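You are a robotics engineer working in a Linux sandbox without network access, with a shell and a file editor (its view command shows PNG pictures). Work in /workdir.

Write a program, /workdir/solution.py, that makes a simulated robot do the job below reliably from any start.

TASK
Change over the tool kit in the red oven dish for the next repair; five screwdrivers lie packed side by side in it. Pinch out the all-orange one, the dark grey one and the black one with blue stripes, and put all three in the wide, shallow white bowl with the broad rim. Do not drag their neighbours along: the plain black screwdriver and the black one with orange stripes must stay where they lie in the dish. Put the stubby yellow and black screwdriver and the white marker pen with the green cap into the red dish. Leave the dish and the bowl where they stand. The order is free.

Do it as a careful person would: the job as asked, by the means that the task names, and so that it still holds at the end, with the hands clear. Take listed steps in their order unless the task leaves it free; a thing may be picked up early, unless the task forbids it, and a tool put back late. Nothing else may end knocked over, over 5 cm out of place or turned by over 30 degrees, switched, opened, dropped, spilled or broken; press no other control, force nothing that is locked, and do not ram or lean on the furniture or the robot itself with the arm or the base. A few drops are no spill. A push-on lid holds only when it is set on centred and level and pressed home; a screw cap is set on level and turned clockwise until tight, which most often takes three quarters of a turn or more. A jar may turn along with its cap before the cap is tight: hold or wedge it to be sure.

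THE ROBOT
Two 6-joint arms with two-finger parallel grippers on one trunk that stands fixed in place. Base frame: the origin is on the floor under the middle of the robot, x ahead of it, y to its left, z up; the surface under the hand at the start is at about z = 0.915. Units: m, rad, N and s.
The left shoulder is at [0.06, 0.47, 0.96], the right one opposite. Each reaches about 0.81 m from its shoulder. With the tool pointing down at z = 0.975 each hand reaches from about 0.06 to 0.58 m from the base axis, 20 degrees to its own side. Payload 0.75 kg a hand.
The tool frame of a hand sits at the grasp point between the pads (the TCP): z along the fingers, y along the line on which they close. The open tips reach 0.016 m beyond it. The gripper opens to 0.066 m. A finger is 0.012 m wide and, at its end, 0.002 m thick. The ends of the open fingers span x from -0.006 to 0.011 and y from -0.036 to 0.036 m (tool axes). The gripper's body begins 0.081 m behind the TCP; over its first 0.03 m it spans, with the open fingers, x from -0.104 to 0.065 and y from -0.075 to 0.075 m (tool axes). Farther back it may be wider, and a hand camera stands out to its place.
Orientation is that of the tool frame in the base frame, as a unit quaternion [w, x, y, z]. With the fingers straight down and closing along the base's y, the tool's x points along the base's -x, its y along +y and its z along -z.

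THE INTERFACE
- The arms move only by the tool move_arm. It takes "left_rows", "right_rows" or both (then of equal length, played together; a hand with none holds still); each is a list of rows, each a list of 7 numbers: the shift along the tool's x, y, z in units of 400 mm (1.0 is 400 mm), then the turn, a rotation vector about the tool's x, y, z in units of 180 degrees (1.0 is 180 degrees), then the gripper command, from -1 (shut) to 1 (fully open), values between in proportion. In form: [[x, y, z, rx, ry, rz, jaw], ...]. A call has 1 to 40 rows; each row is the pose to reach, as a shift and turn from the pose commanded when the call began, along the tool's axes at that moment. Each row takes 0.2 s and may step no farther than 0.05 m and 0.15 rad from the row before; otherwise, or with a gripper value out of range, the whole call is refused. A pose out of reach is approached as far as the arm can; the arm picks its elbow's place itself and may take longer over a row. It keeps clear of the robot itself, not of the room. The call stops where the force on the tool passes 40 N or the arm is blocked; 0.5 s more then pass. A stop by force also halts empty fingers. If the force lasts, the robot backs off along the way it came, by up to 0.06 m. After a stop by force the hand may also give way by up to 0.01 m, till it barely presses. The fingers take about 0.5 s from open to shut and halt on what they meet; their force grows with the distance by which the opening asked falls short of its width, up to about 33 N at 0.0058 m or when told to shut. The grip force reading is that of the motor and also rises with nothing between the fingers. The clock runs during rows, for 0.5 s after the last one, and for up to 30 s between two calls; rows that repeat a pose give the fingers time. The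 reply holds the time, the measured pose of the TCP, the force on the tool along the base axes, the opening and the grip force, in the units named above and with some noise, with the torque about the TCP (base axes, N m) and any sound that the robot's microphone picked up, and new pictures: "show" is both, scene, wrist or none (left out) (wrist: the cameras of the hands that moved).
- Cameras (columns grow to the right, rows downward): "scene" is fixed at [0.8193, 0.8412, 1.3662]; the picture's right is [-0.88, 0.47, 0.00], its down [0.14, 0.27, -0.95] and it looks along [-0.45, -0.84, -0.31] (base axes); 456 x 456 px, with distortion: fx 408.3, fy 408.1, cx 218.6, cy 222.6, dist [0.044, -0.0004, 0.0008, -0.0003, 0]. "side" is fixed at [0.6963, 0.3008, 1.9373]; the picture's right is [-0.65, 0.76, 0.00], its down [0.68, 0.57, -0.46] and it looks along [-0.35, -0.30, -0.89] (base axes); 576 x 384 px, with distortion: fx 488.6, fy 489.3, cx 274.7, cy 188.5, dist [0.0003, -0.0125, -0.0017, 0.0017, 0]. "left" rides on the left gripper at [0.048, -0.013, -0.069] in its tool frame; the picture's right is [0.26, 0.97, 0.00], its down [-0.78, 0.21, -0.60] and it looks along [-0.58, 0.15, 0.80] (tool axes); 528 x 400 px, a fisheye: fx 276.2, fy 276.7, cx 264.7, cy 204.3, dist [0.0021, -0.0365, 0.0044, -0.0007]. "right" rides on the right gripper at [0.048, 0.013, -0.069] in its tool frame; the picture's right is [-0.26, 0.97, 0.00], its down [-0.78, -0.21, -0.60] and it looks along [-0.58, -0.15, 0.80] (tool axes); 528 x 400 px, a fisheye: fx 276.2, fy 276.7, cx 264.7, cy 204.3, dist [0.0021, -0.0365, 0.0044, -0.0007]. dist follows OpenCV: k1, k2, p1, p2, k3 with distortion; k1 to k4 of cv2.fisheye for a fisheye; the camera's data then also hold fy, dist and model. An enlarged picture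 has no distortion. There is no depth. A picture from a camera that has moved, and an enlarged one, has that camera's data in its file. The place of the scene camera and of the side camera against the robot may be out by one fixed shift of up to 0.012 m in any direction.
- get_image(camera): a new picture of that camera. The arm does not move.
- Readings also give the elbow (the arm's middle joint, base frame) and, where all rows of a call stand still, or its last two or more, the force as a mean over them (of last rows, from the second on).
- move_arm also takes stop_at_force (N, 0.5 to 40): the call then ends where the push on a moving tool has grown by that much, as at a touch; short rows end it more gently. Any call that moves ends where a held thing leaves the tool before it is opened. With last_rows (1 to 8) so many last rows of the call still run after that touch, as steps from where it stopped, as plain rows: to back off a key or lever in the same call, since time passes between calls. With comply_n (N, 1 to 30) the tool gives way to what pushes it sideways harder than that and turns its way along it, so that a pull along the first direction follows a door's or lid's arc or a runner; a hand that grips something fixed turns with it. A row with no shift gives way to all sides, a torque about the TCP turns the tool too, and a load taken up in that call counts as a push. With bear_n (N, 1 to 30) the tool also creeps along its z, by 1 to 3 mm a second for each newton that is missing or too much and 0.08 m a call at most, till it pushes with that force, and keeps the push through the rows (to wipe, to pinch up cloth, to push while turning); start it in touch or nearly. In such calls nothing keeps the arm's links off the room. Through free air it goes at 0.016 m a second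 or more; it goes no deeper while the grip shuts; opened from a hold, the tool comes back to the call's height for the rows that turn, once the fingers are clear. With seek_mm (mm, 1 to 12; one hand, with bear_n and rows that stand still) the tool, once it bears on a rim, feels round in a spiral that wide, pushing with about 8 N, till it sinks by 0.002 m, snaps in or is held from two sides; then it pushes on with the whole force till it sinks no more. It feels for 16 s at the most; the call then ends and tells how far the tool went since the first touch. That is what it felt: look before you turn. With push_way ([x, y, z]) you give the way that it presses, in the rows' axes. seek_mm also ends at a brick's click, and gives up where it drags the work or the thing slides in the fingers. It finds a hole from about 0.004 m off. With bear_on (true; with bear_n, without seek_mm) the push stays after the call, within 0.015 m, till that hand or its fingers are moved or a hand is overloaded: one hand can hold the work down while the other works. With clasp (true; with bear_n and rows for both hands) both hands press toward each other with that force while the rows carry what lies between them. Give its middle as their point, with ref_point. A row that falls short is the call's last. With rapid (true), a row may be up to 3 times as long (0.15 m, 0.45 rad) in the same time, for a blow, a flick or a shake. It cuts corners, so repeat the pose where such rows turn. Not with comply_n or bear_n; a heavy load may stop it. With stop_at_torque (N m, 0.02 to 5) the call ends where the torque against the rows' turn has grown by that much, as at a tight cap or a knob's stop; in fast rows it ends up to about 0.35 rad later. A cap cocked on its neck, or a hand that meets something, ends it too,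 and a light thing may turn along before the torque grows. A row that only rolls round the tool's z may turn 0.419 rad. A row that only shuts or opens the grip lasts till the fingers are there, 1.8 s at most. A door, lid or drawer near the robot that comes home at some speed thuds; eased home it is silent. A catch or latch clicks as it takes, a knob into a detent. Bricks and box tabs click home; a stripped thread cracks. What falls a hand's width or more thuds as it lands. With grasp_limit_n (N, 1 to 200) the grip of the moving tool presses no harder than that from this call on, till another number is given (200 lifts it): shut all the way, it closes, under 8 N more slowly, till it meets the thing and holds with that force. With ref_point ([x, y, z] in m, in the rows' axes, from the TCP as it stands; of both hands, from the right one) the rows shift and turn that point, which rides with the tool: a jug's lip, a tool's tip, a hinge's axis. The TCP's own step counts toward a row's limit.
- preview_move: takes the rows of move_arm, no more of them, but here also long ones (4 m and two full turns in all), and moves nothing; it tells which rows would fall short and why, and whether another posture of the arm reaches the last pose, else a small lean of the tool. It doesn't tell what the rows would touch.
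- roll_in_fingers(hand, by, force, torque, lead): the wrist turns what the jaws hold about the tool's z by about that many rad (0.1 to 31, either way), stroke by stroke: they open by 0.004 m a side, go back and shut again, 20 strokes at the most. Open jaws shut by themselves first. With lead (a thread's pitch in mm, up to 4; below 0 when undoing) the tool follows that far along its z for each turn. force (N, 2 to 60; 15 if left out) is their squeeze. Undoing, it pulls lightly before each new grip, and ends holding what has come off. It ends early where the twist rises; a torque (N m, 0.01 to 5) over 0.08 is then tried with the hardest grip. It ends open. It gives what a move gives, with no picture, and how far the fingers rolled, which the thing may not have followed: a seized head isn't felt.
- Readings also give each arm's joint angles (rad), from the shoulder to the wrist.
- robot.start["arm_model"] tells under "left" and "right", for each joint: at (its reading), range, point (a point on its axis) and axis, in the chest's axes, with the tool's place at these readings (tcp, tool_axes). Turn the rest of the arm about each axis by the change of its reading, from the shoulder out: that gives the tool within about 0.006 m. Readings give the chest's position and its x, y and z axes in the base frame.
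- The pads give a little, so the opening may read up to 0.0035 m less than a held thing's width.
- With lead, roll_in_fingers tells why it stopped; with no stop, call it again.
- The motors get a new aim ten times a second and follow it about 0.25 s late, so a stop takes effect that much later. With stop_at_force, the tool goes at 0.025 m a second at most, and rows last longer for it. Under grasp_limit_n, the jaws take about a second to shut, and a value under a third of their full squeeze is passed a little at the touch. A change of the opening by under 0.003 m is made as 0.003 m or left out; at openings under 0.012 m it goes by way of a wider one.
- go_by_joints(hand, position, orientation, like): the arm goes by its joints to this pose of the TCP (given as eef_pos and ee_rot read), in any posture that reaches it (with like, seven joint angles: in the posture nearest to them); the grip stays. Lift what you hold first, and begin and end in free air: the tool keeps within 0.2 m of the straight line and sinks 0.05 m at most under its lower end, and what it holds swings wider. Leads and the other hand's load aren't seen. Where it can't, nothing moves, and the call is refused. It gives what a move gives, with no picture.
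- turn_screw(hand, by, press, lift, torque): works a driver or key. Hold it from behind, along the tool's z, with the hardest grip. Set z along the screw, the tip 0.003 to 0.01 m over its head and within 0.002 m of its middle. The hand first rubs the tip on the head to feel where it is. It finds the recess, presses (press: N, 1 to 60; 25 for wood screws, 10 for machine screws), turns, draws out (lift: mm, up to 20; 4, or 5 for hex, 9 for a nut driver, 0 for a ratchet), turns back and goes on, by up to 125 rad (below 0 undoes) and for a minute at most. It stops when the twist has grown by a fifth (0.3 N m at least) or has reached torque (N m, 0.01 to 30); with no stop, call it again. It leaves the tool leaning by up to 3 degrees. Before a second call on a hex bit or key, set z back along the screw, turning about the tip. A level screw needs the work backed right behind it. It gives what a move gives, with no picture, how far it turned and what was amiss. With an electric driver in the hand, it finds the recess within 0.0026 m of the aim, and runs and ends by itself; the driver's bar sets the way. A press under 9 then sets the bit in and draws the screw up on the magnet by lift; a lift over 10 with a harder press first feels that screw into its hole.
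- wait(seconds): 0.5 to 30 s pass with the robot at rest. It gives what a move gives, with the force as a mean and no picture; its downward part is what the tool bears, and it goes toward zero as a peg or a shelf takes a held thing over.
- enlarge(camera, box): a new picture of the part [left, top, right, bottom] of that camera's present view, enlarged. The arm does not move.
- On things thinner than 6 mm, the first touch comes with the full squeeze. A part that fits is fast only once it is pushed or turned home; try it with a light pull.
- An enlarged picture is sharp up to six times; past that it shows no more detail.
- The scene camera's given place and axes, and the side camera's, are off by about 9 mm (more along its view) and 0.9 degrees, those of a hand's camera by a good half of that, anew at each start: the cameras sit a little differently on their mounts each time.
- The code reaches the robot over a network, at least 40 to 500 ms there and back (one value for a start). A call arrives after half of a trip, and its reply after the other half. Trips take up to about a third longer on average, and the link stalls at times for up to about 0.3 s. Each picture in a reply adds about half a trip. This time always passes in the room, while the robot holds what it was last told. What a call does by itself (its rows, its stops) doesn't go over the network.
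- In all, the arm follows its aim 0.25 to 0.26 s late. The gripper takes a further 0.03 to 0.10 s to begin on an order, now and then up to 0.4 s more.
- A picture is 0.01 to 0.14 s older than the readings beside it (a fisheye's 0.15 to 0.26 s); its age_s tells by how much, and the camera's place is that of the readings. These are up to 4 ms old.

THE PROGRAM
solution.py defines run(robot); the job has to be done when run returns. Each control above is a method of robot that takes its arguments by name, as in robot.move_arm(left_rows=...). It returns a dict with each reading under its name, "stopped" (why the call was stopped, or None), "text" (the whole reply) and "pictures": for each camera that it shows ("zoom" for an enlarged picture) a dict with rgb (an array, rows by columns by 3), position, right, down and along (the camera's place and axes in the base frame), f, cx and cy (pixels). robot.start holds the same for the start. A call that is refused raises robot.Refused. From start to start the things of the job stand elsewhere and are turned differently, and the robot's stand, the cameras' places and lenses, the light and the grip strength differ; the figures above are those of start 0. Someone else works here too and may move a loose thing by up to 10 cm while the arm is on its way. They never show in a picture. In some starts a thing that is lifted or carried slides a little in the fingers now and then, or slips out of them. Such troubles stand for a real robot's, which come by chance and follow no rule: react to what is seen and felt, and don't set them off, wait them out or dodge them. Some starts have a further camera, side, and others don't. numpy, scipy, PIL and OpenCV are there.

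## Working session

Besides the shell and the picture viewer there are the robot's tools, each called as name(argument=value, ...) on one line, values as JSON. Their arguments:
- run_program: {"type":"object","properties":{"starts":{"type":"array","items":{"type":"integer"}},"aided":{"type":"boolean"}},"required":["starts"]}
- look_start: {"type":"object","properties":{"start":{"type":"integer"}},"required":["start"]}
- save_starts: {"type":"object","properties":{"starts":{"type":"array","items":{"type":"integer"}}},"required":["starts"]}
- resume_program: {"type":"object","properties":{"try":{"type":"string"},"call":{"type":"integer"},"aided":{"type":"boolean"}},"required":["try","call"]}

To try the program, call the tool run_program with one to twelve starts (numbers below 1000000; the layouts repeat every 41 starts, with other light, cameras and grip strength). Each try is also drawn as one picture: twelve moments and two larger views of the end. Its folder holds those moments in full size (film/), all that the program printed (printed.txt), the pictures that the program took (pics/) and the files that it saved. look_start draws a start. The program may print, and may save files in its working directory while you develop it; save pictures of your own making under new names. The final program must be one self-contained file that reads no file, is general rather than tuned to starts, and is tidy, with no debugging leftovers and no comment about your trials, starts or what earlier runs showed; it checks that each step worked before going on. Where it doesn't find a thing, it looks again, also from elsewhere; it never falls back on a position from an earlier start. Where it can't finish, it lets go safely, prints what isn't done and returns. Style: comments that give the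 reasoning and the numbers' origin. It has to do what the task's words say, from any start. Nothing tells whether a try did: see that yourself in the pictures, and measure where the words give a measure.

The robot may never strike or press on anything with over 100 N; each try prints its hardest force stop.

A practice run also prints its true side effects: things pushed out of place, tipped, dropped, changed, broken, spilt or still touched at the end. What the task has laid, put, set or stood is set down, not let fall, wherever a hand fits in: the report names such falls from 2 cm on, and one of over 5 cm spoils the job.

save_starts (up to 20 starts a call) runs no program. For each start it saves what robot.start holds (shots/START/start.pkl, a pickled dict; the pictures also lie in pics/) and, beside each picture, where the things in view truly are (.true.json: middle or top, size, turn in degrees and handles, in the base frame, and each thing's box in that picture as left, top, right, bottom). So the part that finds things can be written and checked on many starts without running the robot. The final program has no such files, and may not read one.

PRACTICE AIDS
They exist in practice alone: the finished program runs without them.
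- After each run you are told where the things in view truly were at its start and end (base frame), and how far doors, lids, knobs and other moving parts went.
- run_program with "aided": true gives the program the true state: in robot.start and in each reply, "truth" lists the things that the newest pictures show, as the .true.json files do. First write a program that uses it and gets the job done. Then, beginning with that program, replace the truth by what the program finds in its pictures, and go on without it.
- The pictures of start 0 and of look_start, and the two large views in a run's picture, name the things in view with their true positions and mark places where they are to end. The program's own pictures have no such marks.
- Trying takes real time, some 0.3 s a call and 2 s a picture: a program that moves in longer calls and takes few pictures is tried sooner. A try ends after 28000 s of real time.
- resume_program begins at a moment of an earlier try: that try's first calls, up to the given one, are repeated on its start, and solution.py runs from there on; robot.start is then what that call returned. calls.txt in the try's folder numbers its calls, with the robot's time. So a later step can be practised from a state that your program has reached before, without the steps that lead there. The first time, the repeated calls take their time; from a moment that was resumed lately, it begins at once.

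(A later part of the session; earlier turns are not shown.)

```bash
cd /workdir && cat src/h_job.py
```

```text
# ----------------------------------------------------------------------------------------------
# The job
# ----------------------------------------------------------------------------------------------

CLEAR = DISH_RIM + 0.065        # the empty hand travels above this, well over all that is in play
ROUNDS = 3                      # of going through the list and then looking the work over
TRIES = 5                       # for each thing in each round


def backed_off(move, height, place=None):
    """Back along the fingers from a grasp or release up to this height, with a place in view."""
    place = move.position if place is None else (move.position + 2 * place) / 3
    way = max(0.105, (height - place[2]) / -move.axes[2, 2])
    return place - move.axes @ [-0.014, 0, way], move.axes


class Job:
    def __init__(self, robot):
        self.scene = Scene(robot)
        self.arms = self.scene.arms
        self.grasp = None       # the newest one
        self.shy = set()        # things that the hand could not see as it came for them

    @contextmanager
    def attempt(self):
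        """A setback ends the step within; what the hands hold is then brought up to date."""
        try:
            yield
        except Setback as setback:
            print(f"Setback: {setback}.")
            for arm in self.arms:
                arm.errand = None
                if arm.is_bereft():
                    self.unload(arm)

    def holder(self):
        return next((arm for arm in self.arms if arm.load), None)

    # Getting about

    def safe_height(self, arm):
        """A held thing may pivot in the fingers; even hanging down it must clear the dish's rim."""
        if not arm.load:
            return CLEAR
        ends = arm.hold.butt + np.outer([0, arm.load.length], arm.hold.axes[:, 0])
        return max(CLEAR, DISH_RIM + 0.01 + np.linalg.norm(ends, axis=1).max())

    def rise(self, arm):
        """Up to the height for travel, gently at first.  Only there do empty fingers open wide."""
        position, axes = arm.pose
        height = self.safe_height(arm) - position[2]
        if height > 0.05:
            arm.move(*arm.above(position, axes, 0.035), step=0.012)
        if height > 0.012:
            arm.move(*arm.above(position, axes, height))
        if not arm.load:
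            arm.jaw = FULL_OPENING

    def travel(self, arm, position, axes, within=0.04):
        """Through free air to this pose or one near it, with the other arm out of the way."""
        for other in self.arms:
            if other is not arm:
                self.park(other)
        self.rise(arm)
        position = np.r_[position[:2], max(position[2], self.safe_height(arm))]
        then = arm.errand and (arm.errand.position, arm.errand.axes)
        arm.move(*arm.eased(position, axes, 0.6, 0.08, then), 0.03 if arm.load else 0.045, within)

    def park(self, arm):
        """High on its own side, as the left hand is at the start."""
        position = np.array([0.28, 0.9 * arm.shoulder[1], TOP + 0.245])
        if np.linalg.norm(arm.pose[0] - position) > 0.08:
            self.rise(arm)
            arm.move(*arm.eased(position, DOWNWARD, 0.3, 0), 0.045, 0.05)

    # Looking

    def view(self, place, distance, arm=None, kinds=()):
        """Look at a place, with the nearer arm if none is given; seek these things and the lost."""
        scene = self.scene
        arm = arm or min(self.arms, key=lambda arm: np.linalg.norm(place - arm.shoulder)
                         + 0.3 * np.linalg.norm(place - arm.pose[0]))
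        arm.errand = None
        self.travel(arm, *arm.viewpoint(place, distance))
        view = scene.look(arm)
        scene.seek(view, scene.lost.union(kinds))

    def places_to_look(self, thing):
        """Places and distances: round where it should be, then wherever no view has been yet."""
        scene = self.scene
        last, dish = scene.place_of(thing), scene.place_of(DISH)
        if last is None and thing in TO_BOWL + TO_STAY:
            last = dish
        if last is not None:
            yield from ((last, 0.22), (last, 0.28))
            yield from ((last + 0.05 * way, 0.19) for way in direction(np.radians([180, 60, 300])))
        centre = next(place for place in (last, dish, CELLS.mean(0)) if place is not None)
        worth = np.exp(-np.linalg.norm(CELLS - centre, axis=1) / 0.2)
        # A view from 27 cm takes in some 15 cm round its place, so these overlap.
        places = [np.array([x, y, TOP + 0.015])
                  for x in (0.38, 0.58, 0.76) for y in np.linspace(-0.48, 0.48, 5)]
        while places:
            unseen = worth * (1.02 - scene.swept.get(thing, False))
            gains = [unseen[np.linalg.norm(CELLS - at, axis=1) < 0.15].sum() for at in places]
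            yield places.pop(np.argmax(gains)), 0.27

    def find(self, *wanted, arm=None):
        """Look from one place after another till none of these is lost."""
        for thing in wanted:
            places = self.places_to_look(thing)
            while thing in self.scene.lost:
                place = next(places, None)
                if place is None:
                    raise Missing(f"the {thing.name} was not found")
                self.view(*place, arm)

    # Moving one thing

    def spots(self, kind, source):
        """The relief round the thing's goal, and the ways to set it down there."""
        scene = self.scene
        relief = scene.relief(scene.place_of(GOALS[kind]), kind)
        if GOALS[kind] is DISH:
            return relief, dish_spots(relief, kind, scene.dish, source)
        first = not any(scene.is_home(other) for other in TO_BOWL)
        waiting = [scene.place_of(other) for other in TO_DISH
                   if other in scene.lies and not scene.is_home(other)]
        return relief, bowl_spots(relief, kind, scene.bowl, 0 if first else 0.03, waiting)

    def pick(self, kind):
        """Pinch the thing and lift it clear."""
        scene = self.scene
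        source = scene.place_of(kind)
        arm, grasp = best_transfer(self.arms, scene.relief(source, kind), kind, scene.lies[kind],
                                   *self.spots(kind, source))
        if arm is None:
            scene.lost.add(kind)
            raise Setback(f"the {kind.name} is out of reach")
        if not arm.error.any():     # this hand has not seen a rim yet
            self.view((scene.place_of(DISH) + source) / 2, 0.27, arm)
        arm.errand = grasp
        self.travel(arm, *backed_off(grasp, CLEAR, source), 0.012)
        scene.seek(scene.look(arm), {kind})
        if kind not in scene.seen and kind not in self.shy:
            self.shy.add(kind)
            scene.lost.add(kind)
        grasp = self.aim_again(arm, kind, grasp)

        # A last look from 35 mm, where the hand's error is all but that of the grasp itself.
        arm.move(*arm.above(grasp.position, grasp.axes, 0.075), 0.02)
        arm.move(*arm.above(grasp.position, grasp.axes, 0.035), 0.015, 0.004)
        scene.look(arm)
        grasp = self.aim_again(arm, kind, grasp)
        over = arm.above(grasp.position, grasp.axes, 0.03)
        if np.linalg.norm((arm.pose[0] - over[0])[:2]) > 0.004:
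            arm.move(*over, 0.01, 0.003)
        scene.lost.add(kind)        # whatever happens now, it has to be seen again
        scene.taken = [other for other in scene.taken if other is not kind] + [kind]
        scene.touch(source)
        arm.move(grasp.position, grasp.axes, 0.01, 0.003)

        # The pads give by up to 3.5 mm, and the pinch may be a little off the planned place.
        arm.set_jaw(0)
        if not 0.7 * grasp.hold.width - 0.0025 < arm.opening < grasp.hold.width + 0.005:
            arm.set_jaw(max(grasp.opening, arm.opening + 0.006))
            arm.fail(f"the fingers missed the {kind.name}")
        arm.load, arm.hold, arm.errand, self.grasp = kind, grasp.hold, None, grasp
        scene.lost.discard(kind)
        lie = scene.lies.pop(kind)
        if scene.vessel_at(lie.at(kind.balance)) is None:
            shift = way_out(arm, scene.relief(source, kind), kind, lie)
            if shift.any():
                arm.move(arm.pose[0] + shift + 0.005 * UP, arm.pose[1], 0.008)
        self.rise(arm)

    def aim_again(self, arm, kind, grasp):
        """The same grasp on the thing as it has just been seen, with the fingers set for it."""
        scene = self.scene
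        if kind in scene.lost:
            raise Setback(f"the {kind.name} is not seen where it was")
        lie = scene.lies[kind]
        again = best_grasp(arm, scene.relief(lie.at(kind.balance), kind), grasp.hold, lie)
        if (np.linalg.norm(again.position - grasp.position) > 0.025 or again.cost > grasp.cost + 40
                or np.linalg.norm(rotvec(again.axes @ grasp.axes.T)) > 0.6):
            raise Setback(f"the {kind.name} has moved")
        arm.errand, arm.jaw = again, again.opening
        return again

    def plan_release(self, arm, planned=None):
        kind = arm.load
        self.find(GOALS[kind], arm=arm)
        relief, spots = self.spots(kind, self.grasp.position)
        arm.errand = release = best_release(arm, relief, arm.hold, spots, planned)
        if not np.isfinite(release.cost):
            raise Setback(f"the {GOALS[kind].name} is out of reach")
        return release

    def place(self, arm):
        """Set the held thing down at its goal, and see where it has come to rest."""
        scene, kind, release = self.scene, arm.load, self.plan_release(arm)
        for again in range(3):
            self.travel(arm, *backed_off(release, self.safe_height(arm)), 0.015)
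            # The thing may have slid in the fingers, and the goal may have been moved meanwhile.
            arm.hold = PATTERNS[kind].in_fingers(scene.look(arm), arm.pose, arm.hold)
            unsure = not again and GOALS[kind] not in scene.seen
            if unsure:
                scene.lost.add(GOALS[kind])
            planned, release = release, self.plan_release(arm, release)
            if (not unsure and np.linalg.norm(rotvec(release.axes @ planned.axes.T)) < 0.3
                    and np.linalg.norm(release.position - planned.position) < 0.04):
                break
        self.set_down(arm, release)
        self.view(scene.place_of(GOALS[kind]), 0.19, arm, {kind})

    def set_down(self, arm, release):
        arm.move(*arm.above(release.position, release.axes, 0.075), 0.02)
        arm.move(*arm.above(release.position, release.axes, 0.03), 0.015, 0.006)
        arm.move(release.position, release.axes, 0.008, 0.008)
        self.let_go(arm, release.opening)

    def let_go(self, arm, opening):
        self.unload(arm)
        arm.set_jaw(opening)
        self.rise(arm)

    def unload(self, arm):
        """The thing leaves the hand here, and is lost till it is seen again."""
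        kind, arm.load, arm.errand = arm.load, None, None
        lie = arm.hold.lie(*arm.pose)
        if arm.pose[0][2] > DISH_RIM + 0.03:
            lie = Lie(np.r_[lie.butt[:2], TOP + 0.02], direction(heading_of(lie.axis)))
        self.scene.lies[kind] = lie
        self.scene.lost.add(kind)
        self.scene.touch(self.scene.place_of(kind))

    def put_back(self, arm):
        """What cannot be delivered goes back where it lay, or else straight down till it rests."""
        with self.attempt():
            self.travel(arm, *backed_off(self.grasp, self.safe_height(arm)))
            self.set_down(arm, self.grasp)
        if arm.load:
            with self.attempt():
                arm.move(np.r_[arm.pose[0][:2], self.grasp.position[2]], arm.pose[1], 0.008)
        if arm.load:
            with self.attempt():
                self.let_go(arm, self.grasp.opening)

    def transfer(self, kind):
        """Take one thing to its goal, trying anew from wherever a setback leaves it."""
        for _ in range(TRIES):
            with self.attempt():
                if not self.holder():
                    try:
                        self.find(DISH, BOWL, kind)
                    except Missing:
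                        return
                    if self.scene.is_home(kind):
                        return
                    self.pick(kind)
                self.place(self.holder())
        if self.holder():
            self.put_back(self.holder())

    # The whole

    def work(self):
        scene = self.scene
        # The whole row must be known before the fingers go into it.
        for _ in range(2):
            with self.attempt():
                self.find(DISH, *TO_BOWL, *TO_STAY)
        for kind in TO_DISH:
            with self.attempt():
                self.find(kind)
        staying = {kind: scene.in_dish(kind) for kind in TO_STAY if kind in scene.lies}
        for _ in range(ROUNDS):
            for kind in TO_BOWL + TO_DISH:
                self.transfer(kind)
            for vessel in (DISH, BOWL):
                if scene.place_of(vessel) is not None:
                    with self.attempt():
                        self.view(scene.place_of(vessel), 0.22)
            if all(scene.is_home(kind) for kind in TO_BOWL + TO_DISH):
                break
        for arm in self.arms:
            with self.attempt():
                self.park(arm)
        self.report(staying)

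    def report(self, staying):
        scene = self.scene
        for kind in TO_BOWL + TO_DISH:
            if not scene.is_home(kind):
                print(f"Not done: the {kind.name} is not seen in the {GOALS[kind].name}.")
        for kind, before in staying.items():
            change = scene.in_dish(kind) - before
            if np.linalg.norm(change[:2]) > 0.05 or abs(wrap(change[2])) > np.radians(30):
                print(f"Amiss: the {kind.name} does not lie where it lay.")


def run(robot):
    Job(robot).work()
```

```bash
cd /workdir && cat src/g_scene.py
```

```text
# ----------------------------------------------------------------------------------------------
# What is where
# ----------------------------------------------------------------------------------------------

@dataclass(frozen=True)
class Vessel:
    """The dish or the bowl, as the filter sees it."""
    name: str
    part: range         # its numbers in the filter's state
    rim: callable
    layer: str          # the layer that falls across the rim's edge,
    contrast: float     # by at least this much,
    share: float        # along at least this share of what is in sight


DISH = Vessel("red dish", range(24, 27), dish_rim, "unred", 15, 0.5)
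BOWL = Vessel("white bowl", range(27, 29), bowl_rim, "white", 8, 0.35)
PATTERNS = {kind: Pattern(kind) for kind in (BLUE, STRIPED, ORANGE, GREY, BLACK, STUBBY, PEN)}
GOALS = {**dict.fromkeys(TO_BOWL, BOWL), **dict.fromkeys(TO_DISH + TO_STAY, DISH)}
TWINS = {GREY, BLACK}
# The top, as far as the arms reach over it.
CELLS = np.stack(grid(np.arange(0.24, 0.86, 0.03), np.arange(-0.6, 0.61, 0.03), TOP + 0.015), 1)


def is_free(things, points):
    """Whether a handle can be at these points: not where the handle of one of these things is."""
    free = np.ones(points.shape[:-1], bool)
    for kind, lie in things.items():
        offset = points[..., :2] - lie.at(PATTERNS[kind].middle)[:2]
        along = np.clip(offset @ lie.axis[:2], -0.02, 0.02)
        free &= np.linalg.norm(offset - np.multiply.outer(along, lie.axis[:2]), axis=-1) > 0.013
    return free


class Scene:
    """Where everything is, and how far off each hand's reading is.

    The rims are large and of known size and height, so a sight of one fixes the camera against it
    to a millimetre or two.  One Kalman filter holds both hands' errors, the dish and the bowl.
    """

    def __init__(self, robot):
        self.arms = [Arm(robot, side) for side in ("left", "right")]
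        # The description gives the hands' errors as some millimetres and 2 to 6 degrees.  Fits over
        # many postures put nearly all of that in a fixed offset of each joint, most at the wrist.
        hand = np.r_[0.018, 0.012, 0.012, np.full(3, 0.045), np.repeat([0.006, 0.005], 3)]
        self.state = np.zeros(29)
        self.covariance = np.diag(np.r_[hand, hand, np.ones(5)] ** 2)
        self.postures = {arm: arm.posture for arm in self.arms}
        self.lies = {}                          # how each thing lay when it was last seen
        self.lost = {DISH, BOWL, *PATTERNS}     # not seen yet, or missed where it was
        self.seen = {}                          # the scores of what the newest view shows
        self.swept = {}                         # the cells of the top where each was sought in vain
        self.across = set()                     # things that lie across others
        self.told_apart = False                 # the twins
        self.taken = []                         # things that a hand has had, in that order
        for arm in self.arms:
            arm.find_mount(robot.start["pictures"][arm.side])
        for arm in self.arms:
            self.seek(self.study(arm, robot.start["pictures"][arm.side]), self.lost & set(TO_DISH))

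    @property
    def dish(self):
        return self.state[DISH.part]

    @property
    def bowl(self):
        return self.state[BOWL.part]

    def hand_part(self, arm):
        return 12 * self.arms.index(arm) + np.arange(12)

    def place_of(self, thing):
        """Where a thing or a vessel was last seen; None if never."""
        if thing in self.lies:
            return self.lies[thing].at(thing.balance if thing is PEN else PATTERNS[thing].middle)
        if thing in (DISH, BOWL) and self.state[thing.part].any():
            return np.r_[self.state[thing.part][:2], TOP + 0.015]
        return None

    def vessel_at(self, point, bowl_radius=BOWL_RADIUS):
        """The vessel that a point is in; None beside both, and under the bowl's broad rim."""
        radius = np.linalg.norm(point[:2] - self.bowl)
        if radius < bowl_radius and point[2] > np.interp(radius, *BOWL_PROFILE) - 0.01:
            return BOWL
        return DISH if outside_rim(self.dish, point) < 0 else None

    def is_home(self, kind):
        """Whether the thing has been seen with both its handle and its middle well in its goal."""
        return kind in set(self.lies) - self.lost and all(
            self.vessel_at(point, BOWL_RADIUS - 0.02) is GOALS[kind]
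            for point in (self.place_of(kind), self.lies[kind].at(kind.length / 2)))

    def in_dish(self, kind):
        """The thing's place and heading in the dish's axes."""
        return np.r_[in_dish_axes(self.dish, self.place_of(kind)),
                     heading_of(self.lies[kind].axis) - self.dish[2]]

    def relief(self, centre, without):
        things = {kind: lie for kind, lie in self.lies.items() if kind is not without}
        return Relief(centre, partial(surface, self.dish, self.bowl, things))

    def support(self, kind, vessel):
        """The surface that a thing rests on in this vessel, or with None on the bare top."""
        if vessel is None:
            return lambda points: np.full(points.shape[:-1], TOP)
        # Only what has been carried can lie on others.  They count as thinner by the 4 mm to which
        # their places are known.
        later = self.taken[self.taken.index(kind):] if kind in self.taken else self.lies
        things = {other: lie for other, lie in self.lies.items() if other not in later}
        return partial(surface, self.dish, self.bowl, things, thinner=0.004)

    def zone(self, view, vessel):
        """What of the view can show a thing in this vessel, or with None on the bare top."""
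        if vessel is DISH:
            return view.through(dish_rim(self.dish))
        view = view.past(dish_outline(self.dish))
        return view if vessel is BOWL or BOWL in self.lost else view.past(bowl_rim(self.bowl))

    def touch(self, point):
        """The hand has been at work here, and may have nudged the vessel by some millimetres."""
        vessel = self.vessel_at(point)
        if vessel:
            part = vessel.part[:2]
            self.covariance[part, part] += 0.002 ** 2

    def look(self, arm):
        """Take a picture with the hand at rest, and bring all that it shows up to date."""
        arm.send(arm.aim[0][None], arm.aim[1][None], show="wrist")
        return self.study(arm, arm.reply["pictures"][arm.side])

    def study(self, arm, picture):
        whole = view = View(arm.camera(picture), arm.opening)
        if arm.load:
            whole.camera = whole.seen_from(*arm.pose)
            view = whole.without(whole.hidden_by(arm.load, arm.hold.lie(*arm.pose), 0.004))
        # What the offsets leave drifts: by some 0.2 degrees and 1 mm once the joints have turned by
        # 1 rad in all, and by twice that once the wrist has swung round.
        way = np.interp(np.abs(arm.posture - self.postures[arm]).sum(), [0, 1, 5], [0.25, 1, 2])
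        part = self.hand_part(arm)[6:]
        self.covariance[part, part] += (way * np.repeat([0.003, 0.001], 3)) ** 2
        self.postures[arm] = arm.posture
        self.seen = {}
        for vessel in (DISH, BOWL):
            if self.place_of(DISH) is not None or vessel is DISH:
                self.find_rim(arm, view, vessel)
        whole.camera = view.camera = view.seen_from(*arm.pose)
        for kind in PATTERNS:
            if kind in self.lies:
                self.track(view, kind)
        return whole

    def in_sight(self, arm, view, vessel, state):
        """The share of the rim that the view would show."""
        view.camera = view.seen_from(*arm.pose_given(state[self.hand_part(arm)]))
        rim = vessel.rim(state[vessel.part])
        near = np.linalg.norm(rim - view.camera.position, axis=1) < 0.6
        return (np.isfinite(view.read("value", rim)) & near).mean()

    def fit_rim(self, arm, view, vessel, start, anew):
        """The filter after one rim's measurement, and the share of the rim that lies on edges.

        Anew, what was known of that vessel's place is forgotten.  The share is 0 for a bad fit.
        """
        prior, covariance = self.state.copy(), self.covariance.copy()
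        if anew:
            prior[vessel.part] = start[vessel.part]
            covariance[vessel.part] = covariance[:, vessel.part] = 0
            covariance[vessel.part, vessel.part] = 0.2 ** 2

        def trace(x):
            camera = view.seen_from(*arm.pose_given(x[self.hand_part(arm)]))
            return ring_trace(camera, vessel.rim(x[vessel.part]))

        state, after, share = fit_outline(
            trace, np.r_[self.hand_part(arm), vessel.part], view.layer(vessel.layer),
            vessel.contrast, start, prior, covariance, (22, 14, 9, 5, 3, 3))
        # Over six degrees of freedom a squared distance of 50 is far beyond chance.
        surprise = (state - prior) @ np.linalg.solve(covariance, state - prior)
        least = max(vessel.share * self.in_sight(arm, view, vessel, state), 0.35 if anew else 0.1)
        return (share if share > least and surprise < 50 else 0), state, after

    def guesses(self, arm, view, vessel, sight):
        """Other states to fit a rim from, each with whether the vessel's place is taken anew."""
        if sight > 0.12:
            # One fit reaches some 4 degrees, and the hand's lean can be off by more than that.
            for lean in 0.06 * np.r_[np.eye(3), -np.eye(3)]:
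                start = self.state.copy()
                start[self.hand_part(arm)[6:9]] += lean
                yield start, False
        if sight > 0.5 or vessel in self.lost:
            view.camera = view.seen_from(*arm.pose)
            spot = spot_dish(view) if vessel is DISH else spot_bowl(view, self.dish)
            if spot is not None:
                start = self.state.copy()
                start[vessel.part] = spot
                if vessel is DISH:      # the dish looks the same after half a turn
                    start[DISH.part[2]] = self.dish[2] + wrap(2 * (spot[2] - self.dish[2])) / 2
                # Either the hand is farther off than was thought, or the vessel has been moved.
                if self.place_of(vessel) is not None:
                    yield start, False
                yield start, True

    def find_rim(self, arm, view, vessel):
        known = self.place_of(vessel) is not None
        sight = self.in_sight(arm, view, vessel, self.state) if known else 0
        best = self.fit_rim(arm, view, vessel, self.state, False) if sight > 0.12 else (0,)
        if vessel in self.lost or best[0] < 0.8 * sight:
            for start, anew in self.guesses(arm, view, vessel, sight):
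                fit = self.fit_rim(arm, view, vessel, start, anew)
                if fit[0] > (1.2 if anew else 1.1) * best[0]:
                    best = fit
        if best[0]:
            self.lost.discard(vessel)
            self.seen[vessel] = best[0]
            self.adopt(*best[1:])
        elif sight > 0.6:
            self.lost.add(vessel)

    def adopt(self, state, covariance):
        """Take the filter's new state.  Things were measured against the rims, and go with them."""
        spin = turn((state[DISH.part[2]] - self.dish[2]) * UP)
        for kind, lie in self.lies.items():
            part = (BOWL if self.vessel_at(self.place_of(kind)) is BOWL else DISH).part[:2]
            butt = np.r_[state[part], 0] + spin @ (lie.butt - np.r_[self.state[part], 0])
            self.lies[kind] = Lie(butt, spin @ lie.axis)
        self.state, self.covariance = state, covariance
        for arm in self.arms:
            arm.error = state[self.hand_part(arm)]

    def rivals(self, kind, across):
        """How the things lie that this one might be mistaken for, and so must keep apart from.

        One that lies across the others must show its colours well, so then only its twin counts.
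        """
        return {other: lie for other, lie in self.lies.items() if other is not kind
                and ({kind, other} == TWINS or not (across or other in self.lost))}

    def track(self, view, kind):
        """Measure a thing again where it lay, if the view shows that place well."""
        pattern, lie = PATTERNS[kind], self.lies[kind]
        if not view.shows_well(lie.at(pattern.middle)):
            return
        rivals, vessel = self.rivals(kind, kind in self.across), self.vessel_at(self.place_of(kind))
        zone = self.zone(view, vessel)
        alone = zone.without_things(rivals)
        if pattern.evidence(alone, lie.butt[None], lie.axis[None])[1][:2].min() > 0.45:
            lie = pattern.measure(alone, self.support(kind, vessel), lie)
            self.lost.add(kind)
            if is_free(rivals, lie.at(pattern.middle)):
                self.offer(kind, lie, pattern.judge(zone, alone, lie, False), kind in self.across)

    def offer(self, kind, lie, score, across):
        """Of the poses that one view allows the best counts, and of two as good the lower."""
        score *= np.exp(-15 * (lie.at(kind.balance)[2] - TOP))
        if score > self.seen.get(kind, 0):
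            self.lies[kind], self.seen[kind] = lie, score
            self.across = self.across | {kind} if across else self.across - {kind}
            self.lost.discard(kind)
            self.swept.pop(kind, None)

    def seek(self, view, kinds):
        """Search the whole of the newest view for these things."""
        if self.place_of(DISH) is None:
            return
        around = CELLS[:, None] + 0.05 * direction(np.arange(8) * np.pi / 4)
        swept = (np.isfinite(self.zone(view, BOWL).read("value", around))
                 & view.shows_well(around)).all(1) | (outside_rim(self.dish, CELLS) < 0)
        for kind in (kind for kind in PATTERNS if kind in kinds):
            self.swept[kind] = self.swept.get(kind, False) | swept
            self.search(view, kind, False)
            if kind in self.taken and kind in self.lost:
                self.search(view, kind, True)
        self.tell_apart(view)

    def search(self, view, kind, across):
        pattern, rivals = PATTERNS[kind], self.rivals(kind, across)
        # Until a thing has been seen, the task says where it is.
        first = None if kind in TO_DISH else DISH
        for vessel in (DISH, BOWL, None) if kind in self.lies else (first,):
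            zone = self.zone(view, vessel)
            alone = zone.without_things(rivals)
            for lie in pattern.search(alone, self.support(kind, vessel), partial(is_free, rivals)):
                if self.vessel_at(lie.at(pattern.middle)) is vessel:
                    # Where they were put, things lie close together and each shows less.
                    expected = kind in self.taken and vessel is GOALS[kind] and not across
                    self.offer(kind, lie, pattern.judge(zone, alone, lie, not expected), across)

    def tell_apart(self, view):
        """The grey and the plain black screwdriver differ in shade alone, by 28% or more."""
        if TWINS <= set(self.seen) and all(self.vessel_at(self.place_of(k)) is DISH for k in TWINS):
            ratio = np.divide(*(PATTERNS[k].shade(view, self.lies[k]) for k in (GREY, BLACK)))
            if ratio < 1 / 1.14:
                self.lies[GREY], self.lies[BLACK] = self.lies[BLACK], self.lies[GREY]
            self.told_apart |= abs(np.log(ratio)) > np.log(1.14)
        if not self.told_apart:
            for kind in TWINS:
                self.lies.pop(kind, None)
                self.seen.pop(kind, None)
                self.lost.add(kind)
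```

```bash
cd /workdir && cat src/f_find.py
```

```text
# ----------------------------------------------------------------------------------------------
# Finding things
# ----------------------------------------------------------------------------------------------

def fill_hull(mask, pixels):
    cv2.fillConvexPoly(mask, cv2.convexHull(np.rint(pixels).astype(np.int32)), 1)


class View:
    """A hand camera's picture as layers to search in.  What the hand hides is NaN."""

    def __init__(self, in_tool, opening):
        self.in_tool = in_tool      # the camera in the tool's axes
        self.camera = None          # and in the base frame, once the hand's true pose is known
        rgb = in_tool.picture["rgb"].astype(np.float32)
        row, column = np.indices(rgb.shape[:2])
        # The image circle ends one focal length from the centre; the rail fills the lowest sixth.
        off_centre = np.hypot(column - in_tool.centre[0], row - in_tool.centre[1])
        hidden = off_centre > 1.02 * in_tool.focal[0]
        hand = (row > len(rgb) * 5 / 6).astype(np.uint8)
        for part in (FINGER, np.r_[FINGER[4:], KNUCKLE, [[0.022, 0.04, -0.06]]]):
            for corners in np.split(fingers(part, opening), 2):
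                fill_hull(hand, in_tool.project(corners))
        hidden |= cv2.dilate(hand, np.ones((7, 7))) > 0
        hue, saturation, value = cv2.split(cv2.cvtColor(rgb, cv2.COLOR_RGB2HSV))
        light = np.percentile(value[~hidden], 85)       # as bright as the cream top
        value /= light

        def tint(low, high, least):
            return (ramp(hue, low - 4, low) * ramp(hue, high + 4, high)
                    * ramp(saturation, least - 0.12, least) * ramp(value, 0.15, 0.3))

        # The limits hold 96% of each thing's pixels over the range of light and colour cast.
        # Where the red is burnt out, paint looks paler and more yellow.
        red, green, blue = cv2.split(rgb)
        burnt = ramp(red, 240, 252)
        self.layers = {
            "orange": tint(10, 26 + 16 * burnt, 0.56 - 0.08 * burnt),
            "yellow": tint(36, 58 + 4 * burnt, 0.58 - 0.12 * burnt),
            "green": ramp((green - np.maximum(red, blue)) / light, 0.015, 0.06),
            "blue": tint(175, 220, 0.28) * ramp(value, 0.28, 0.4),
            "dark": ramp(value, 0.66, 0.48) * ramp(saturation * value, 0.3, 0.2),
            "dim": ramp(value, 0.8, 0.55),
            "pale": ramp(value, 0.35, 0.5) * ramp(saturation, 0.5, 0.4),
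            "value": value, "log": np.log(rgb + 15), "ink": -np.log(rgb.min(2) + 15),
            # The rim's red against the cream glaze; the second part keeps orange out.
            "unred": green - red + 0.7 * np.maximum(green - blue, 0),
            "white": blue, "whiteness": blue / (np.maximum(red, green) + 1)}
        self.veil = np.where(hidden, np.nan, 0).astype(np.float32)

    def seen_from(self, position, axes):
        """The camera in the base frame, with the hand in this pose."""
        return Camera(self.in_tool.picture, position + axes @ self.in_tool.position,
                      axes @ self.in_tool.axes)

    def hidden_by(self, kind, lie, spare):
        """The pixels that a thing covers, if it were thicker all round by spare."""
        mask = np.zeros(self.veil.shape, np.uint8)
        axes = thing_axes(heading_of(lie.axis), np.arcsin(lie.axis[2]), 0)
        for ends in zip(kind.stations, kind.stations[1:]):
            station, angle = grid(np.linspace(*ends, 3), np.arange(12) * np.pi / 6)
            ring = (kind.radius(station) + spare)[:, None] * direction(angle)[:, :2]
            points = lie.butt + np.c_[station, ring] @ axes.T
            if (unit(points - self.camera.position) @ self.camera.axes[:, 2]).min() > 0.1:
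                fill_hull(mask, self.camera.project(points))
        return mask > 0

    def without(self, mask):
        """The same view with more of it hidden."""
        view = copy(self)
        view.veil = np.where(mask, np.nan, self.veil)
        return view

    def without_things(self, things):
        return self.without(np.any([self.hidden_by(*thing, 0) for thing in things.items()], axis=0))

    def through(self, rim):
        """Only what is seen through this opening."""
        return self.without(cv2.erode(self.covered(rim).astype(np.uint8), np.ones((7, 7))) == 0)

    def past(self, outline):
        """Only what is seen past something with this outline."""
        return self.without(self.covered(outline))

    def covered(self, points):
        """The pixels that the hull of these points covers."""
        hull = ConvexHull(points[:, :2]).vertices
        ring = interp1d(np.arange(len(hull) + 1), points[np.r_[hull, hull[0]]], axis=0)
        pixels = np.rint(self.camera.project(ring(np.arange(0, len(hull), 0.2))))
        return cv2.fillPoly(np.zeros(self.veil.shape, np.uint8), [pixels.astype(np.int32)], 1) > 0

    def shows_well(self, points):
        """Whether a pixel covers no more than 2.6 mm of the top there, foreshortened as it is."""
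        offset = self.camera.position - points
        return (offset ** 2).sum(-1) / self.camera.focal[0] < 0.0026 * offset[..., 2]

    def layer(self, name):
        return (self.layers[name].T + self.veil.T).T

    def read(self, name, points):
        pixels = self.camera.project(points)
        return (sample(self.layers[name], pixels).T + sample(self.veil, pixels).T).T

    def plan(self, layer, height, cell, half):
        """The picture laid flat at some height round the camera: the cells' places and values."""
        line = np.arange(-half, half, cell)
        points = np.stack(np.meshgrid(*(line + c for c in self.camera.position[:2]), height,
                                      indexing="ij"), -1)[:, :, 0]
        return points[..., :2], self.read(layer, points)


def best_fit(image, kernel):
    """The cell round which the image is most like the kernel, and how much so."""
    match = cv2.filter2D(np.nan_to_num(image), -1, kernel.astype(np.float32),
                         borderType=cv2.BORDER_CONSTANT)
    return np.unravel_index(match.argmax(), match.shape), match.max()


def kernel_places(cell, half):
    line = np.arange(-round(half / cell), round(half / cell) + 1) * cell
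    return np.stack(np.meshgrid(line, line, indexing="ij"), -1)


def spot_dish(view):
    """Rough place of the dish: a red ring of its size, round something pale.  None if not seen."""
    xy, unred = view.plan("unred", DISH_RIM, 0.003, 0.55)
    # The hand's unknown lean stretches the flat picture by some per cent, so the red is spread.
    red = cv2.dilate(np.nan_to_num(ramp(unred, -25, -50)), np.ones((9, 9)))
    pale = view.plan("pale", DISH_RIM, 0.003, 0.55)[1]
    image = red - 0.5 * np.nan_to_num(pale) * (1 - red)
    found = []
    for heading in np.radians(np.arange(-180, 0, 10)):
        out = outside_rim(np.array([0, 0, heading]), kernel_places(0.003, 0.2))
        ring, inside = np.abs(out - 0.003) < 0.004, np.abs(out + 0.03) < 0.008
        cell, match = best_fit(image, ring / ring.sum() - inside / inside.sum())
        found.append((match, *xy[cell], heading))
    return np.array(max(found)[1:]) if max(found)[0] > 0.55 else None


def spot_bowl(view, dish):
    """Rough place of the bowl: a broad ring that is whiter than the top round it."""
    xy, whiteness = view.plan("whiteness", BOWL_RIM, 0.003, 0.55)
    pale = view.plan("pale", BOWL_RIM, 0.003, 0.55)[1] > 0.5
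    clear = pale & (outside_rim(dish, xy) > 0.005)
    if clear.sum() < 1000:
        return None
    # The glaze is bluer than the top by 0.08 to 0.15 of the red.
    white = np.clip((whiteness - np.percentile(whiteness[clear], 35)) / 0.04 - 1, -1, 1)
    image = np.where(clear, white, np.where(np.isnan(whiteness), 0, -0.5)).astype(np.float32)
    radius = np.linalg.norm(kernel_places(0.003, 0.14), axis=-1) - BOWL_RADIUS
    rim, around = np.abs(radius + 0.018) < 0.012, np.abs(radius - 0.016) < 0.01
    cell, match = best_fit(image, rim / rim.sum() - 0.6 * around / around.sum())
    return xy[cell] if match > 0.6 else None


class Pattern:
    """Where a kind of thing shows its outline and its colours, as probes round its axis."""
    WEIGHTS = np.array([0.5, 0.2, 0.08, 0.22])      # outline, paint, mark, rest

    def __init__(self, kind):
        self.kind = kind

        def sides(first, last, count):
            return [(station, kind.radius(station), 0, angle)
                    for station in np.linspace(first, last, count) for angle in (0, 180)]

        def end(station, radius, rounding, angles):
            inward = -rounding * np.sign(np.sin(np.radians(angles[0])))
            return [(station + inward, radius - rounding, rounding, a) for a in angles]

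        def area(first, last, count, shares):
            station, share = grid(np.linspace(first, last, count), shares)
            return np.c_[station, share * kind.radius(station), np.zeros((len(share), 2))]

        # A probe: the station and radius of a ring round the axis, a further step outward from
        # it, and the direction of both in the picture (0 across the thing, 90 toward its tip).
        thick = max(kind.radii)
        if kind is PEN:
            self.edges = (sides(0.094, 0.128, 6) + sides(0.004, 0.004, 1)
                          + end(0.135, thick, 0.002, (45, 70, 90, 110, 135))
                          + end(0, 0.0075, 0.002, (225, 250, 270, 290, 315)))
            self.paint = area(0.096, 0.128, 6, [-0.6, 0, 0.6])
            self.mark = area(-0.002, 0.006, 3, [-0.6, 0, 0.6])
            self.rest = area(0.018, 0.076, 10, [-0.7, 0.7])
        else:
            handle = kind.stations[5]
            self.edges = (sides(0.2 * handle, 0.55 * handle, 3)
                          + sides(0.66 * handle, 0.9 * handle, 4)
                          + end(-0.001, thick, 0.6 * thick, (205, 230, 255, 285, 310, 335))
                          + end(handle, 0.85 * thick, 0.6 * thick, (20, 35, 50, 130, 145, 160)))
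            self.paint = area(0.08 * handle, 0.94 * handle, 9, [-0.7, 0, 0.7])
            self.mark = area(0.15 * handle, 0.45 * handle, 3, np.linspace(-0.9, 0.9, 11))
            self.rest = area(handle + 0.012, kind.length - 0.004, 8, [-1.8, -0.6, 0, 0.6, 1.8])
        self.edges = np.array(self.edges, float)
        self.middle = self.paint[:, 0].mean()

    def evidence(self, view, butt, axis, slack=0.0):
        """For each pose: how well the outline, the paint, the mark and the rest fit (-1 to 1), and
        what share of each is in sight.  The outline may be off by slack."""
        kind, axis = self.kind, axis[:, None]

        def place(probes):
            station, radius, step, angle = probes.T[..., None]
            centre = butt[:, None] + station * axis
            sight = unit(centre - view.camera.position)
            across = unit(np.cross(axis, sight))
            angle = np.radians(angle)
            way = np.cos(angle) * across + np.sin(angle) * np.cross(sight, across)
            spoke = unit(way - (way * axis).sum(-1, keepdims=True) * axis)
            return centre + radius * spoke + step * way, way

        # An edge is smeared over up to 5 px, and 2.5 px are 0.009 of the distance.
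        points, outward = place(self.edges)
        distance = np.linalg.norm(points - view.camera.position, axis=-1, keepdims=True)
        step = (slack + 0.0005 + 0.008 * distance) * outward
        # Paint is darker than the ground in some colour, by a factor of 2 (0.7 in ink) or more.
        contrast = view.read("ink", points - step) - view.read("ink", points + step)
        outline = np.clip(contrast / 0.55, -0.3, 1.3) - 0.3

        points = place(self.paint)[0]
        paint = view.read(kind.paint, points)
        if kind.mark:
            ribbed = self.paint[:, 0] < self.mark[:, 0].max() + 0.015
            paint = np.maximum(paint, ribbed * view.read(kind.mark, points))

        # Ribs cover a fifth to a half of their stretch, and no handle has another one's ribs.
        points = place(self.mark)[0]
        mark = view.read(kind.mark, points) - 0.06 if kind.mark else 0.06
        for other in {"orange", "blue"} - {kind.mark}:
            mark = mark - view.read(other, points) * (kind.paint == "dark")

        points = place(self.rest)[0]
        if kind is PEN:
            rest = 2 * view.read("pale", points) - 1
        else:
            # A shaft differs, in some colour, from the pale ground on both its sides.
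            line = view.read("log", points).reshape(len(butt), -1, 5, 3)
            left, middle, right = line[:, :, :1], line[:, :, 1:4], line[:, :, 4:]
            apart = np.minimum(np.abs(middle - left).max(3), np.abs(middle - right).max(3)).mean(2)
            pale = view.read("pale", points).reshape(len(butt), -1, 5)[:, :, ::4].min(2)
            rest = 1.6 * pale * ramp(apart, 0.02, 0.17) - 0.6

        parts = outline, 2 * paint - 1, mark, rest
        seen = np.array([np.isfinite(part).mean(1) for part in parts])
        fit = np.array([np.nan_to_num(part).mean(1) for part in parts]) / np.maximum(seen, 0.01)
        fit[2] = np.clip(fit[2] / 0.06, -1, 1)
        return fit, seen

    def score(self, view, butt, axis, slack=0.0):
        fit, seen = self.evidence(view, butt, axis, slack)
        return self.WEIGHTS @ (fit * seen)

    def judge(self, view, alone, lie, strict):
        """The pose's score, or 0 if the view does not bear it out; alone hides the other things.

        A thing that is expected there need only look about right.  Elsewhere each part must be in
        sight and fit, or a print on the towel or a test lead's probe might pass for it.
        """
        fit, seen = (part[:, 0] for part in self.evidence(alone, lie.butt[None], lie.axis[None]))
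        score = self.WEIGHTS @ (fit * seen)
        good = fit[1] > 0.4 and score > max(0.15, 0.25 * self.WEIGHTS @ seen)
        if strict:
            # The stubby and the pen lie free and show their whole outline; the others are packed.
            least = (0.5, 0.7, 0.3, -0.2) if self.kind in TO_DISH else (-1, 0.7, 0.3, 0.2)
            in_sight = self.evidence(view, lie.butt[None], lie.axis[None])[1].min() > 0.7
            good = good and in_sight and (fit > least).all() and seen.min() > 0.4
        return score if good else 0

    def shade(self, view, lie):
        """How light the handle is, against the top."""
        station, across = grid(np.linspace(0.15, 0.85, 15) * self.kind.stations[5],
                               np.linspace(-0.5, 0.5, 7))
        aside = unit(np.cross(lie.axis, lie.at(self.middle) - view.camera.position))
        points = lie.at(station) + np.outer(across * self.kind.radius(station), aside)
        return np.nanmean(view.read("value", points))

    def refine(self, view, lie, sure):
        """The best pose within about 1 cm of this one, whose height is good to about sure (m)."""
        point, heading, slope = lie.at(self.middle), heading_of(lie.axis), np.arcsin(lie.axis[2])
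        # Sliding along the line of sight changes only the size, so it is the third way to move.
        # The last two turn the thing; they are given as the shift at 5 cm from the middle.
        sight = unit(point - view.camera.position)
        ways = np.array([direction(heading), direction(heading + np.pi / 2), sight])
        wide = np.stack(grid(0.003 * np.arange(-3, 4), 0.002 * np.arange(-5, 6), 0,
                             0.002 * np.arange(-4, 5), 0), 1)
        near = np.stack(grid(*[[0, -1, 1]] * 5), 1)
        best = np.zeros(5)
        for moves in (wide, 0.0015 * near, 0.001 * near, 0.001 * near, 0.0005 * near):
            x = best + moves
            axis = direction(heading + x[:, 3] / 0.05, slope + x[:, 4] / 0.05)
            butt = point + x[:, :3] @ ways - self.middle * axis
            i = (self.score(view, butt, axis) - 150 * (x[:, [0, 1, 3]] ** 2).sum(1)
                 - 0.02 * ((x[:, 2] * sight[2]) ** 2 + (2 * x[:, 4]) ** 2) / sure ** 2).argmax()
            best = x[i]
        return Lie(butt[i], axis[i])

    def in_fingers(self, view, pose, hold):
        """The hold as the view shows it: between pads a thing can only slide and pivot."""
        near = np.stack(grid(*[[0, -1, 1]] * 3), 1)
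        best = np.zeros(3)      # the slide along it and across it, and the pivot as a shift at 5 cm
        for moves in (np.stack(grid(0.004 * np.arange(-8, 9), 0, 0.003 * np.arange(-32, 33)), 1),
                      0.002 * near, 0.0015 * near, 0.001 * near, 0.001 * near):
            x = best + moves
            pivot = turn(np.outer(x[:, 2] / 0.05, [0, 1, 0]))
            axes = pivot @ hold.axes
            butt = (PADS + pivot @ (hold.butt - PADS)
                    + x[:, :1] * axes[:, :, 0] + x[:, 1:2] * axes[:, :, 2])
            fit, seen = self.evidence(view, pose[0] + butt @ pose[1].T, axes[:, :, 0] @ pose[1].T)
            # Much of a held thing is out of the picture, so what counts is how the rest fits.
            score = self.WEIGHTS @ (fit * seen) / (self.WEIGHTS @ seen + 0.25)
            # A pivot changes little but the size in the picture: it takes more to be believed.
            i = (score + 0.1 * np.exp(-(x[:, 0] / 0.015) ** 2) - 0.02 * (x[:, 1] / 0.002) ** 2
                 + 0.3 * np.exp(-(x[:, 2] / 0.009) ** 2)).argmax()
            best = x[i]
        return Hold(axes[i], butt[i], hold.width)

    def resting(self, view, support, point, heading):
        """Put the thing's middle at each point and let it settle on the support, along the line of
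        sight.  Returns its butt and its axis then, and how far it has risen."""
        kind, sight = self.kind, point - view.camera.position
        lead = self.middle - kind.balance
        middle = point - lead * direction(heading)
        slope, level = settle(*floor_under(support, kind, middle, heading, 12, [-40, 0, 40]))
        rise, axis = level + lead * np.sin(slope) - point[:, 2], direction(heading, slope)
        return point + sight * (rise / sight[:, 2])[:, None] - self.middle * axis, axis, rise

    def measure(self, view, support, lie):
        """The best pose that looks much like this one and is all but at rest on the support."""
        lie = self.refine(view, lie, 0.003)
        point = lie.at(self.middle)
        sight = point - view.camera.position
        # The line of sight may graze the bowl's side, or pass over a neighbour, and so allow
        # several places of rest.  Round things roll down, so the lower ones are likelier.
        height, heading = grid(TOP + np.arange(0.009, 0.07, 0.003),
                               heading_of(lie.axis) + np.radians(np.arange(-12, 13, 1.5)))
        point = point + np.outer((height - point[2]) / sight[2], sight)
        butt, axis, rise = self.resting(view, support, point, heading)
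        best = (self.score(view, butt, axis) - 3000 * rise ** 2 - 5 * height).argmax()
        return self.refine(view, Lie(butt[best], axis[best]), 0.0015)

    def search(self, view, support, is_free):
        """The poses in this view that look most like the thing, with its middle where is_free."""
        kind, height = self.kind, TOP + 0.022
        xy, paint = view.plan(kind.paint, height, 0.004, 0.4)
        seeds = cv2.blur(np.nan_to_num(paint), (3, 3)) > 0.5
        if kind.mark and kind is not PEN:
            mark = np.nan_to_num(view.plan(kind.mark, height, 0.004, 0.4)[1])
            seeds &= cv2.dilate(mark, np.ones((13, 13))) > 0.5
        # A thing has pale ground near it; the floor and the robot's own base have not.
        seeds &= cv2.blur(np.nan_to_num(view.plan("pale", height, 0.004, 0.4)[1]), (41, 41)) > 0.15
        seeds &= view.shows_well(np.dstack([xy, np.full(seeds.shape, height)])) & is_free(xy)
        xy = xy[::2, ::2][seeds[::2, ::2]]
        if not len(xy):
            return []
        i, heading = grid(np.arange(len(xy)), np.radians(np.arange(0, 360, 10)))
        middle = np.c_[xy[i], np.full(len(i), height)]
        for _ in range(2):
            butt, axis, _ = self.resting(view, support, middle, heading)
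            middle = butt + self.middle * axis
        score = self.score(view, butt, axis, 0.003)
        found = []
        while len(found) < 8 and score.max() > 0.15:
            best = score.argmax()
            found.append(self.measure(view, support, Lie(butt[best], axis[best])))
            for tried in (Lie(butt[best], axis[best]), found[-1]):
                apart = np.linalg.norm(np.cross(middle - tried.at(self.middle), tried.axis), axis=1)
                near = np.linalg.norm(middle - tried.at(self.middle), axis=1) < 0.025
                score[near & (apart < 0.012) & (axis @ tried.axis > 0.96)] = -1
        return [lie for lie in found if is_free(lie.at(self.middle))]
```

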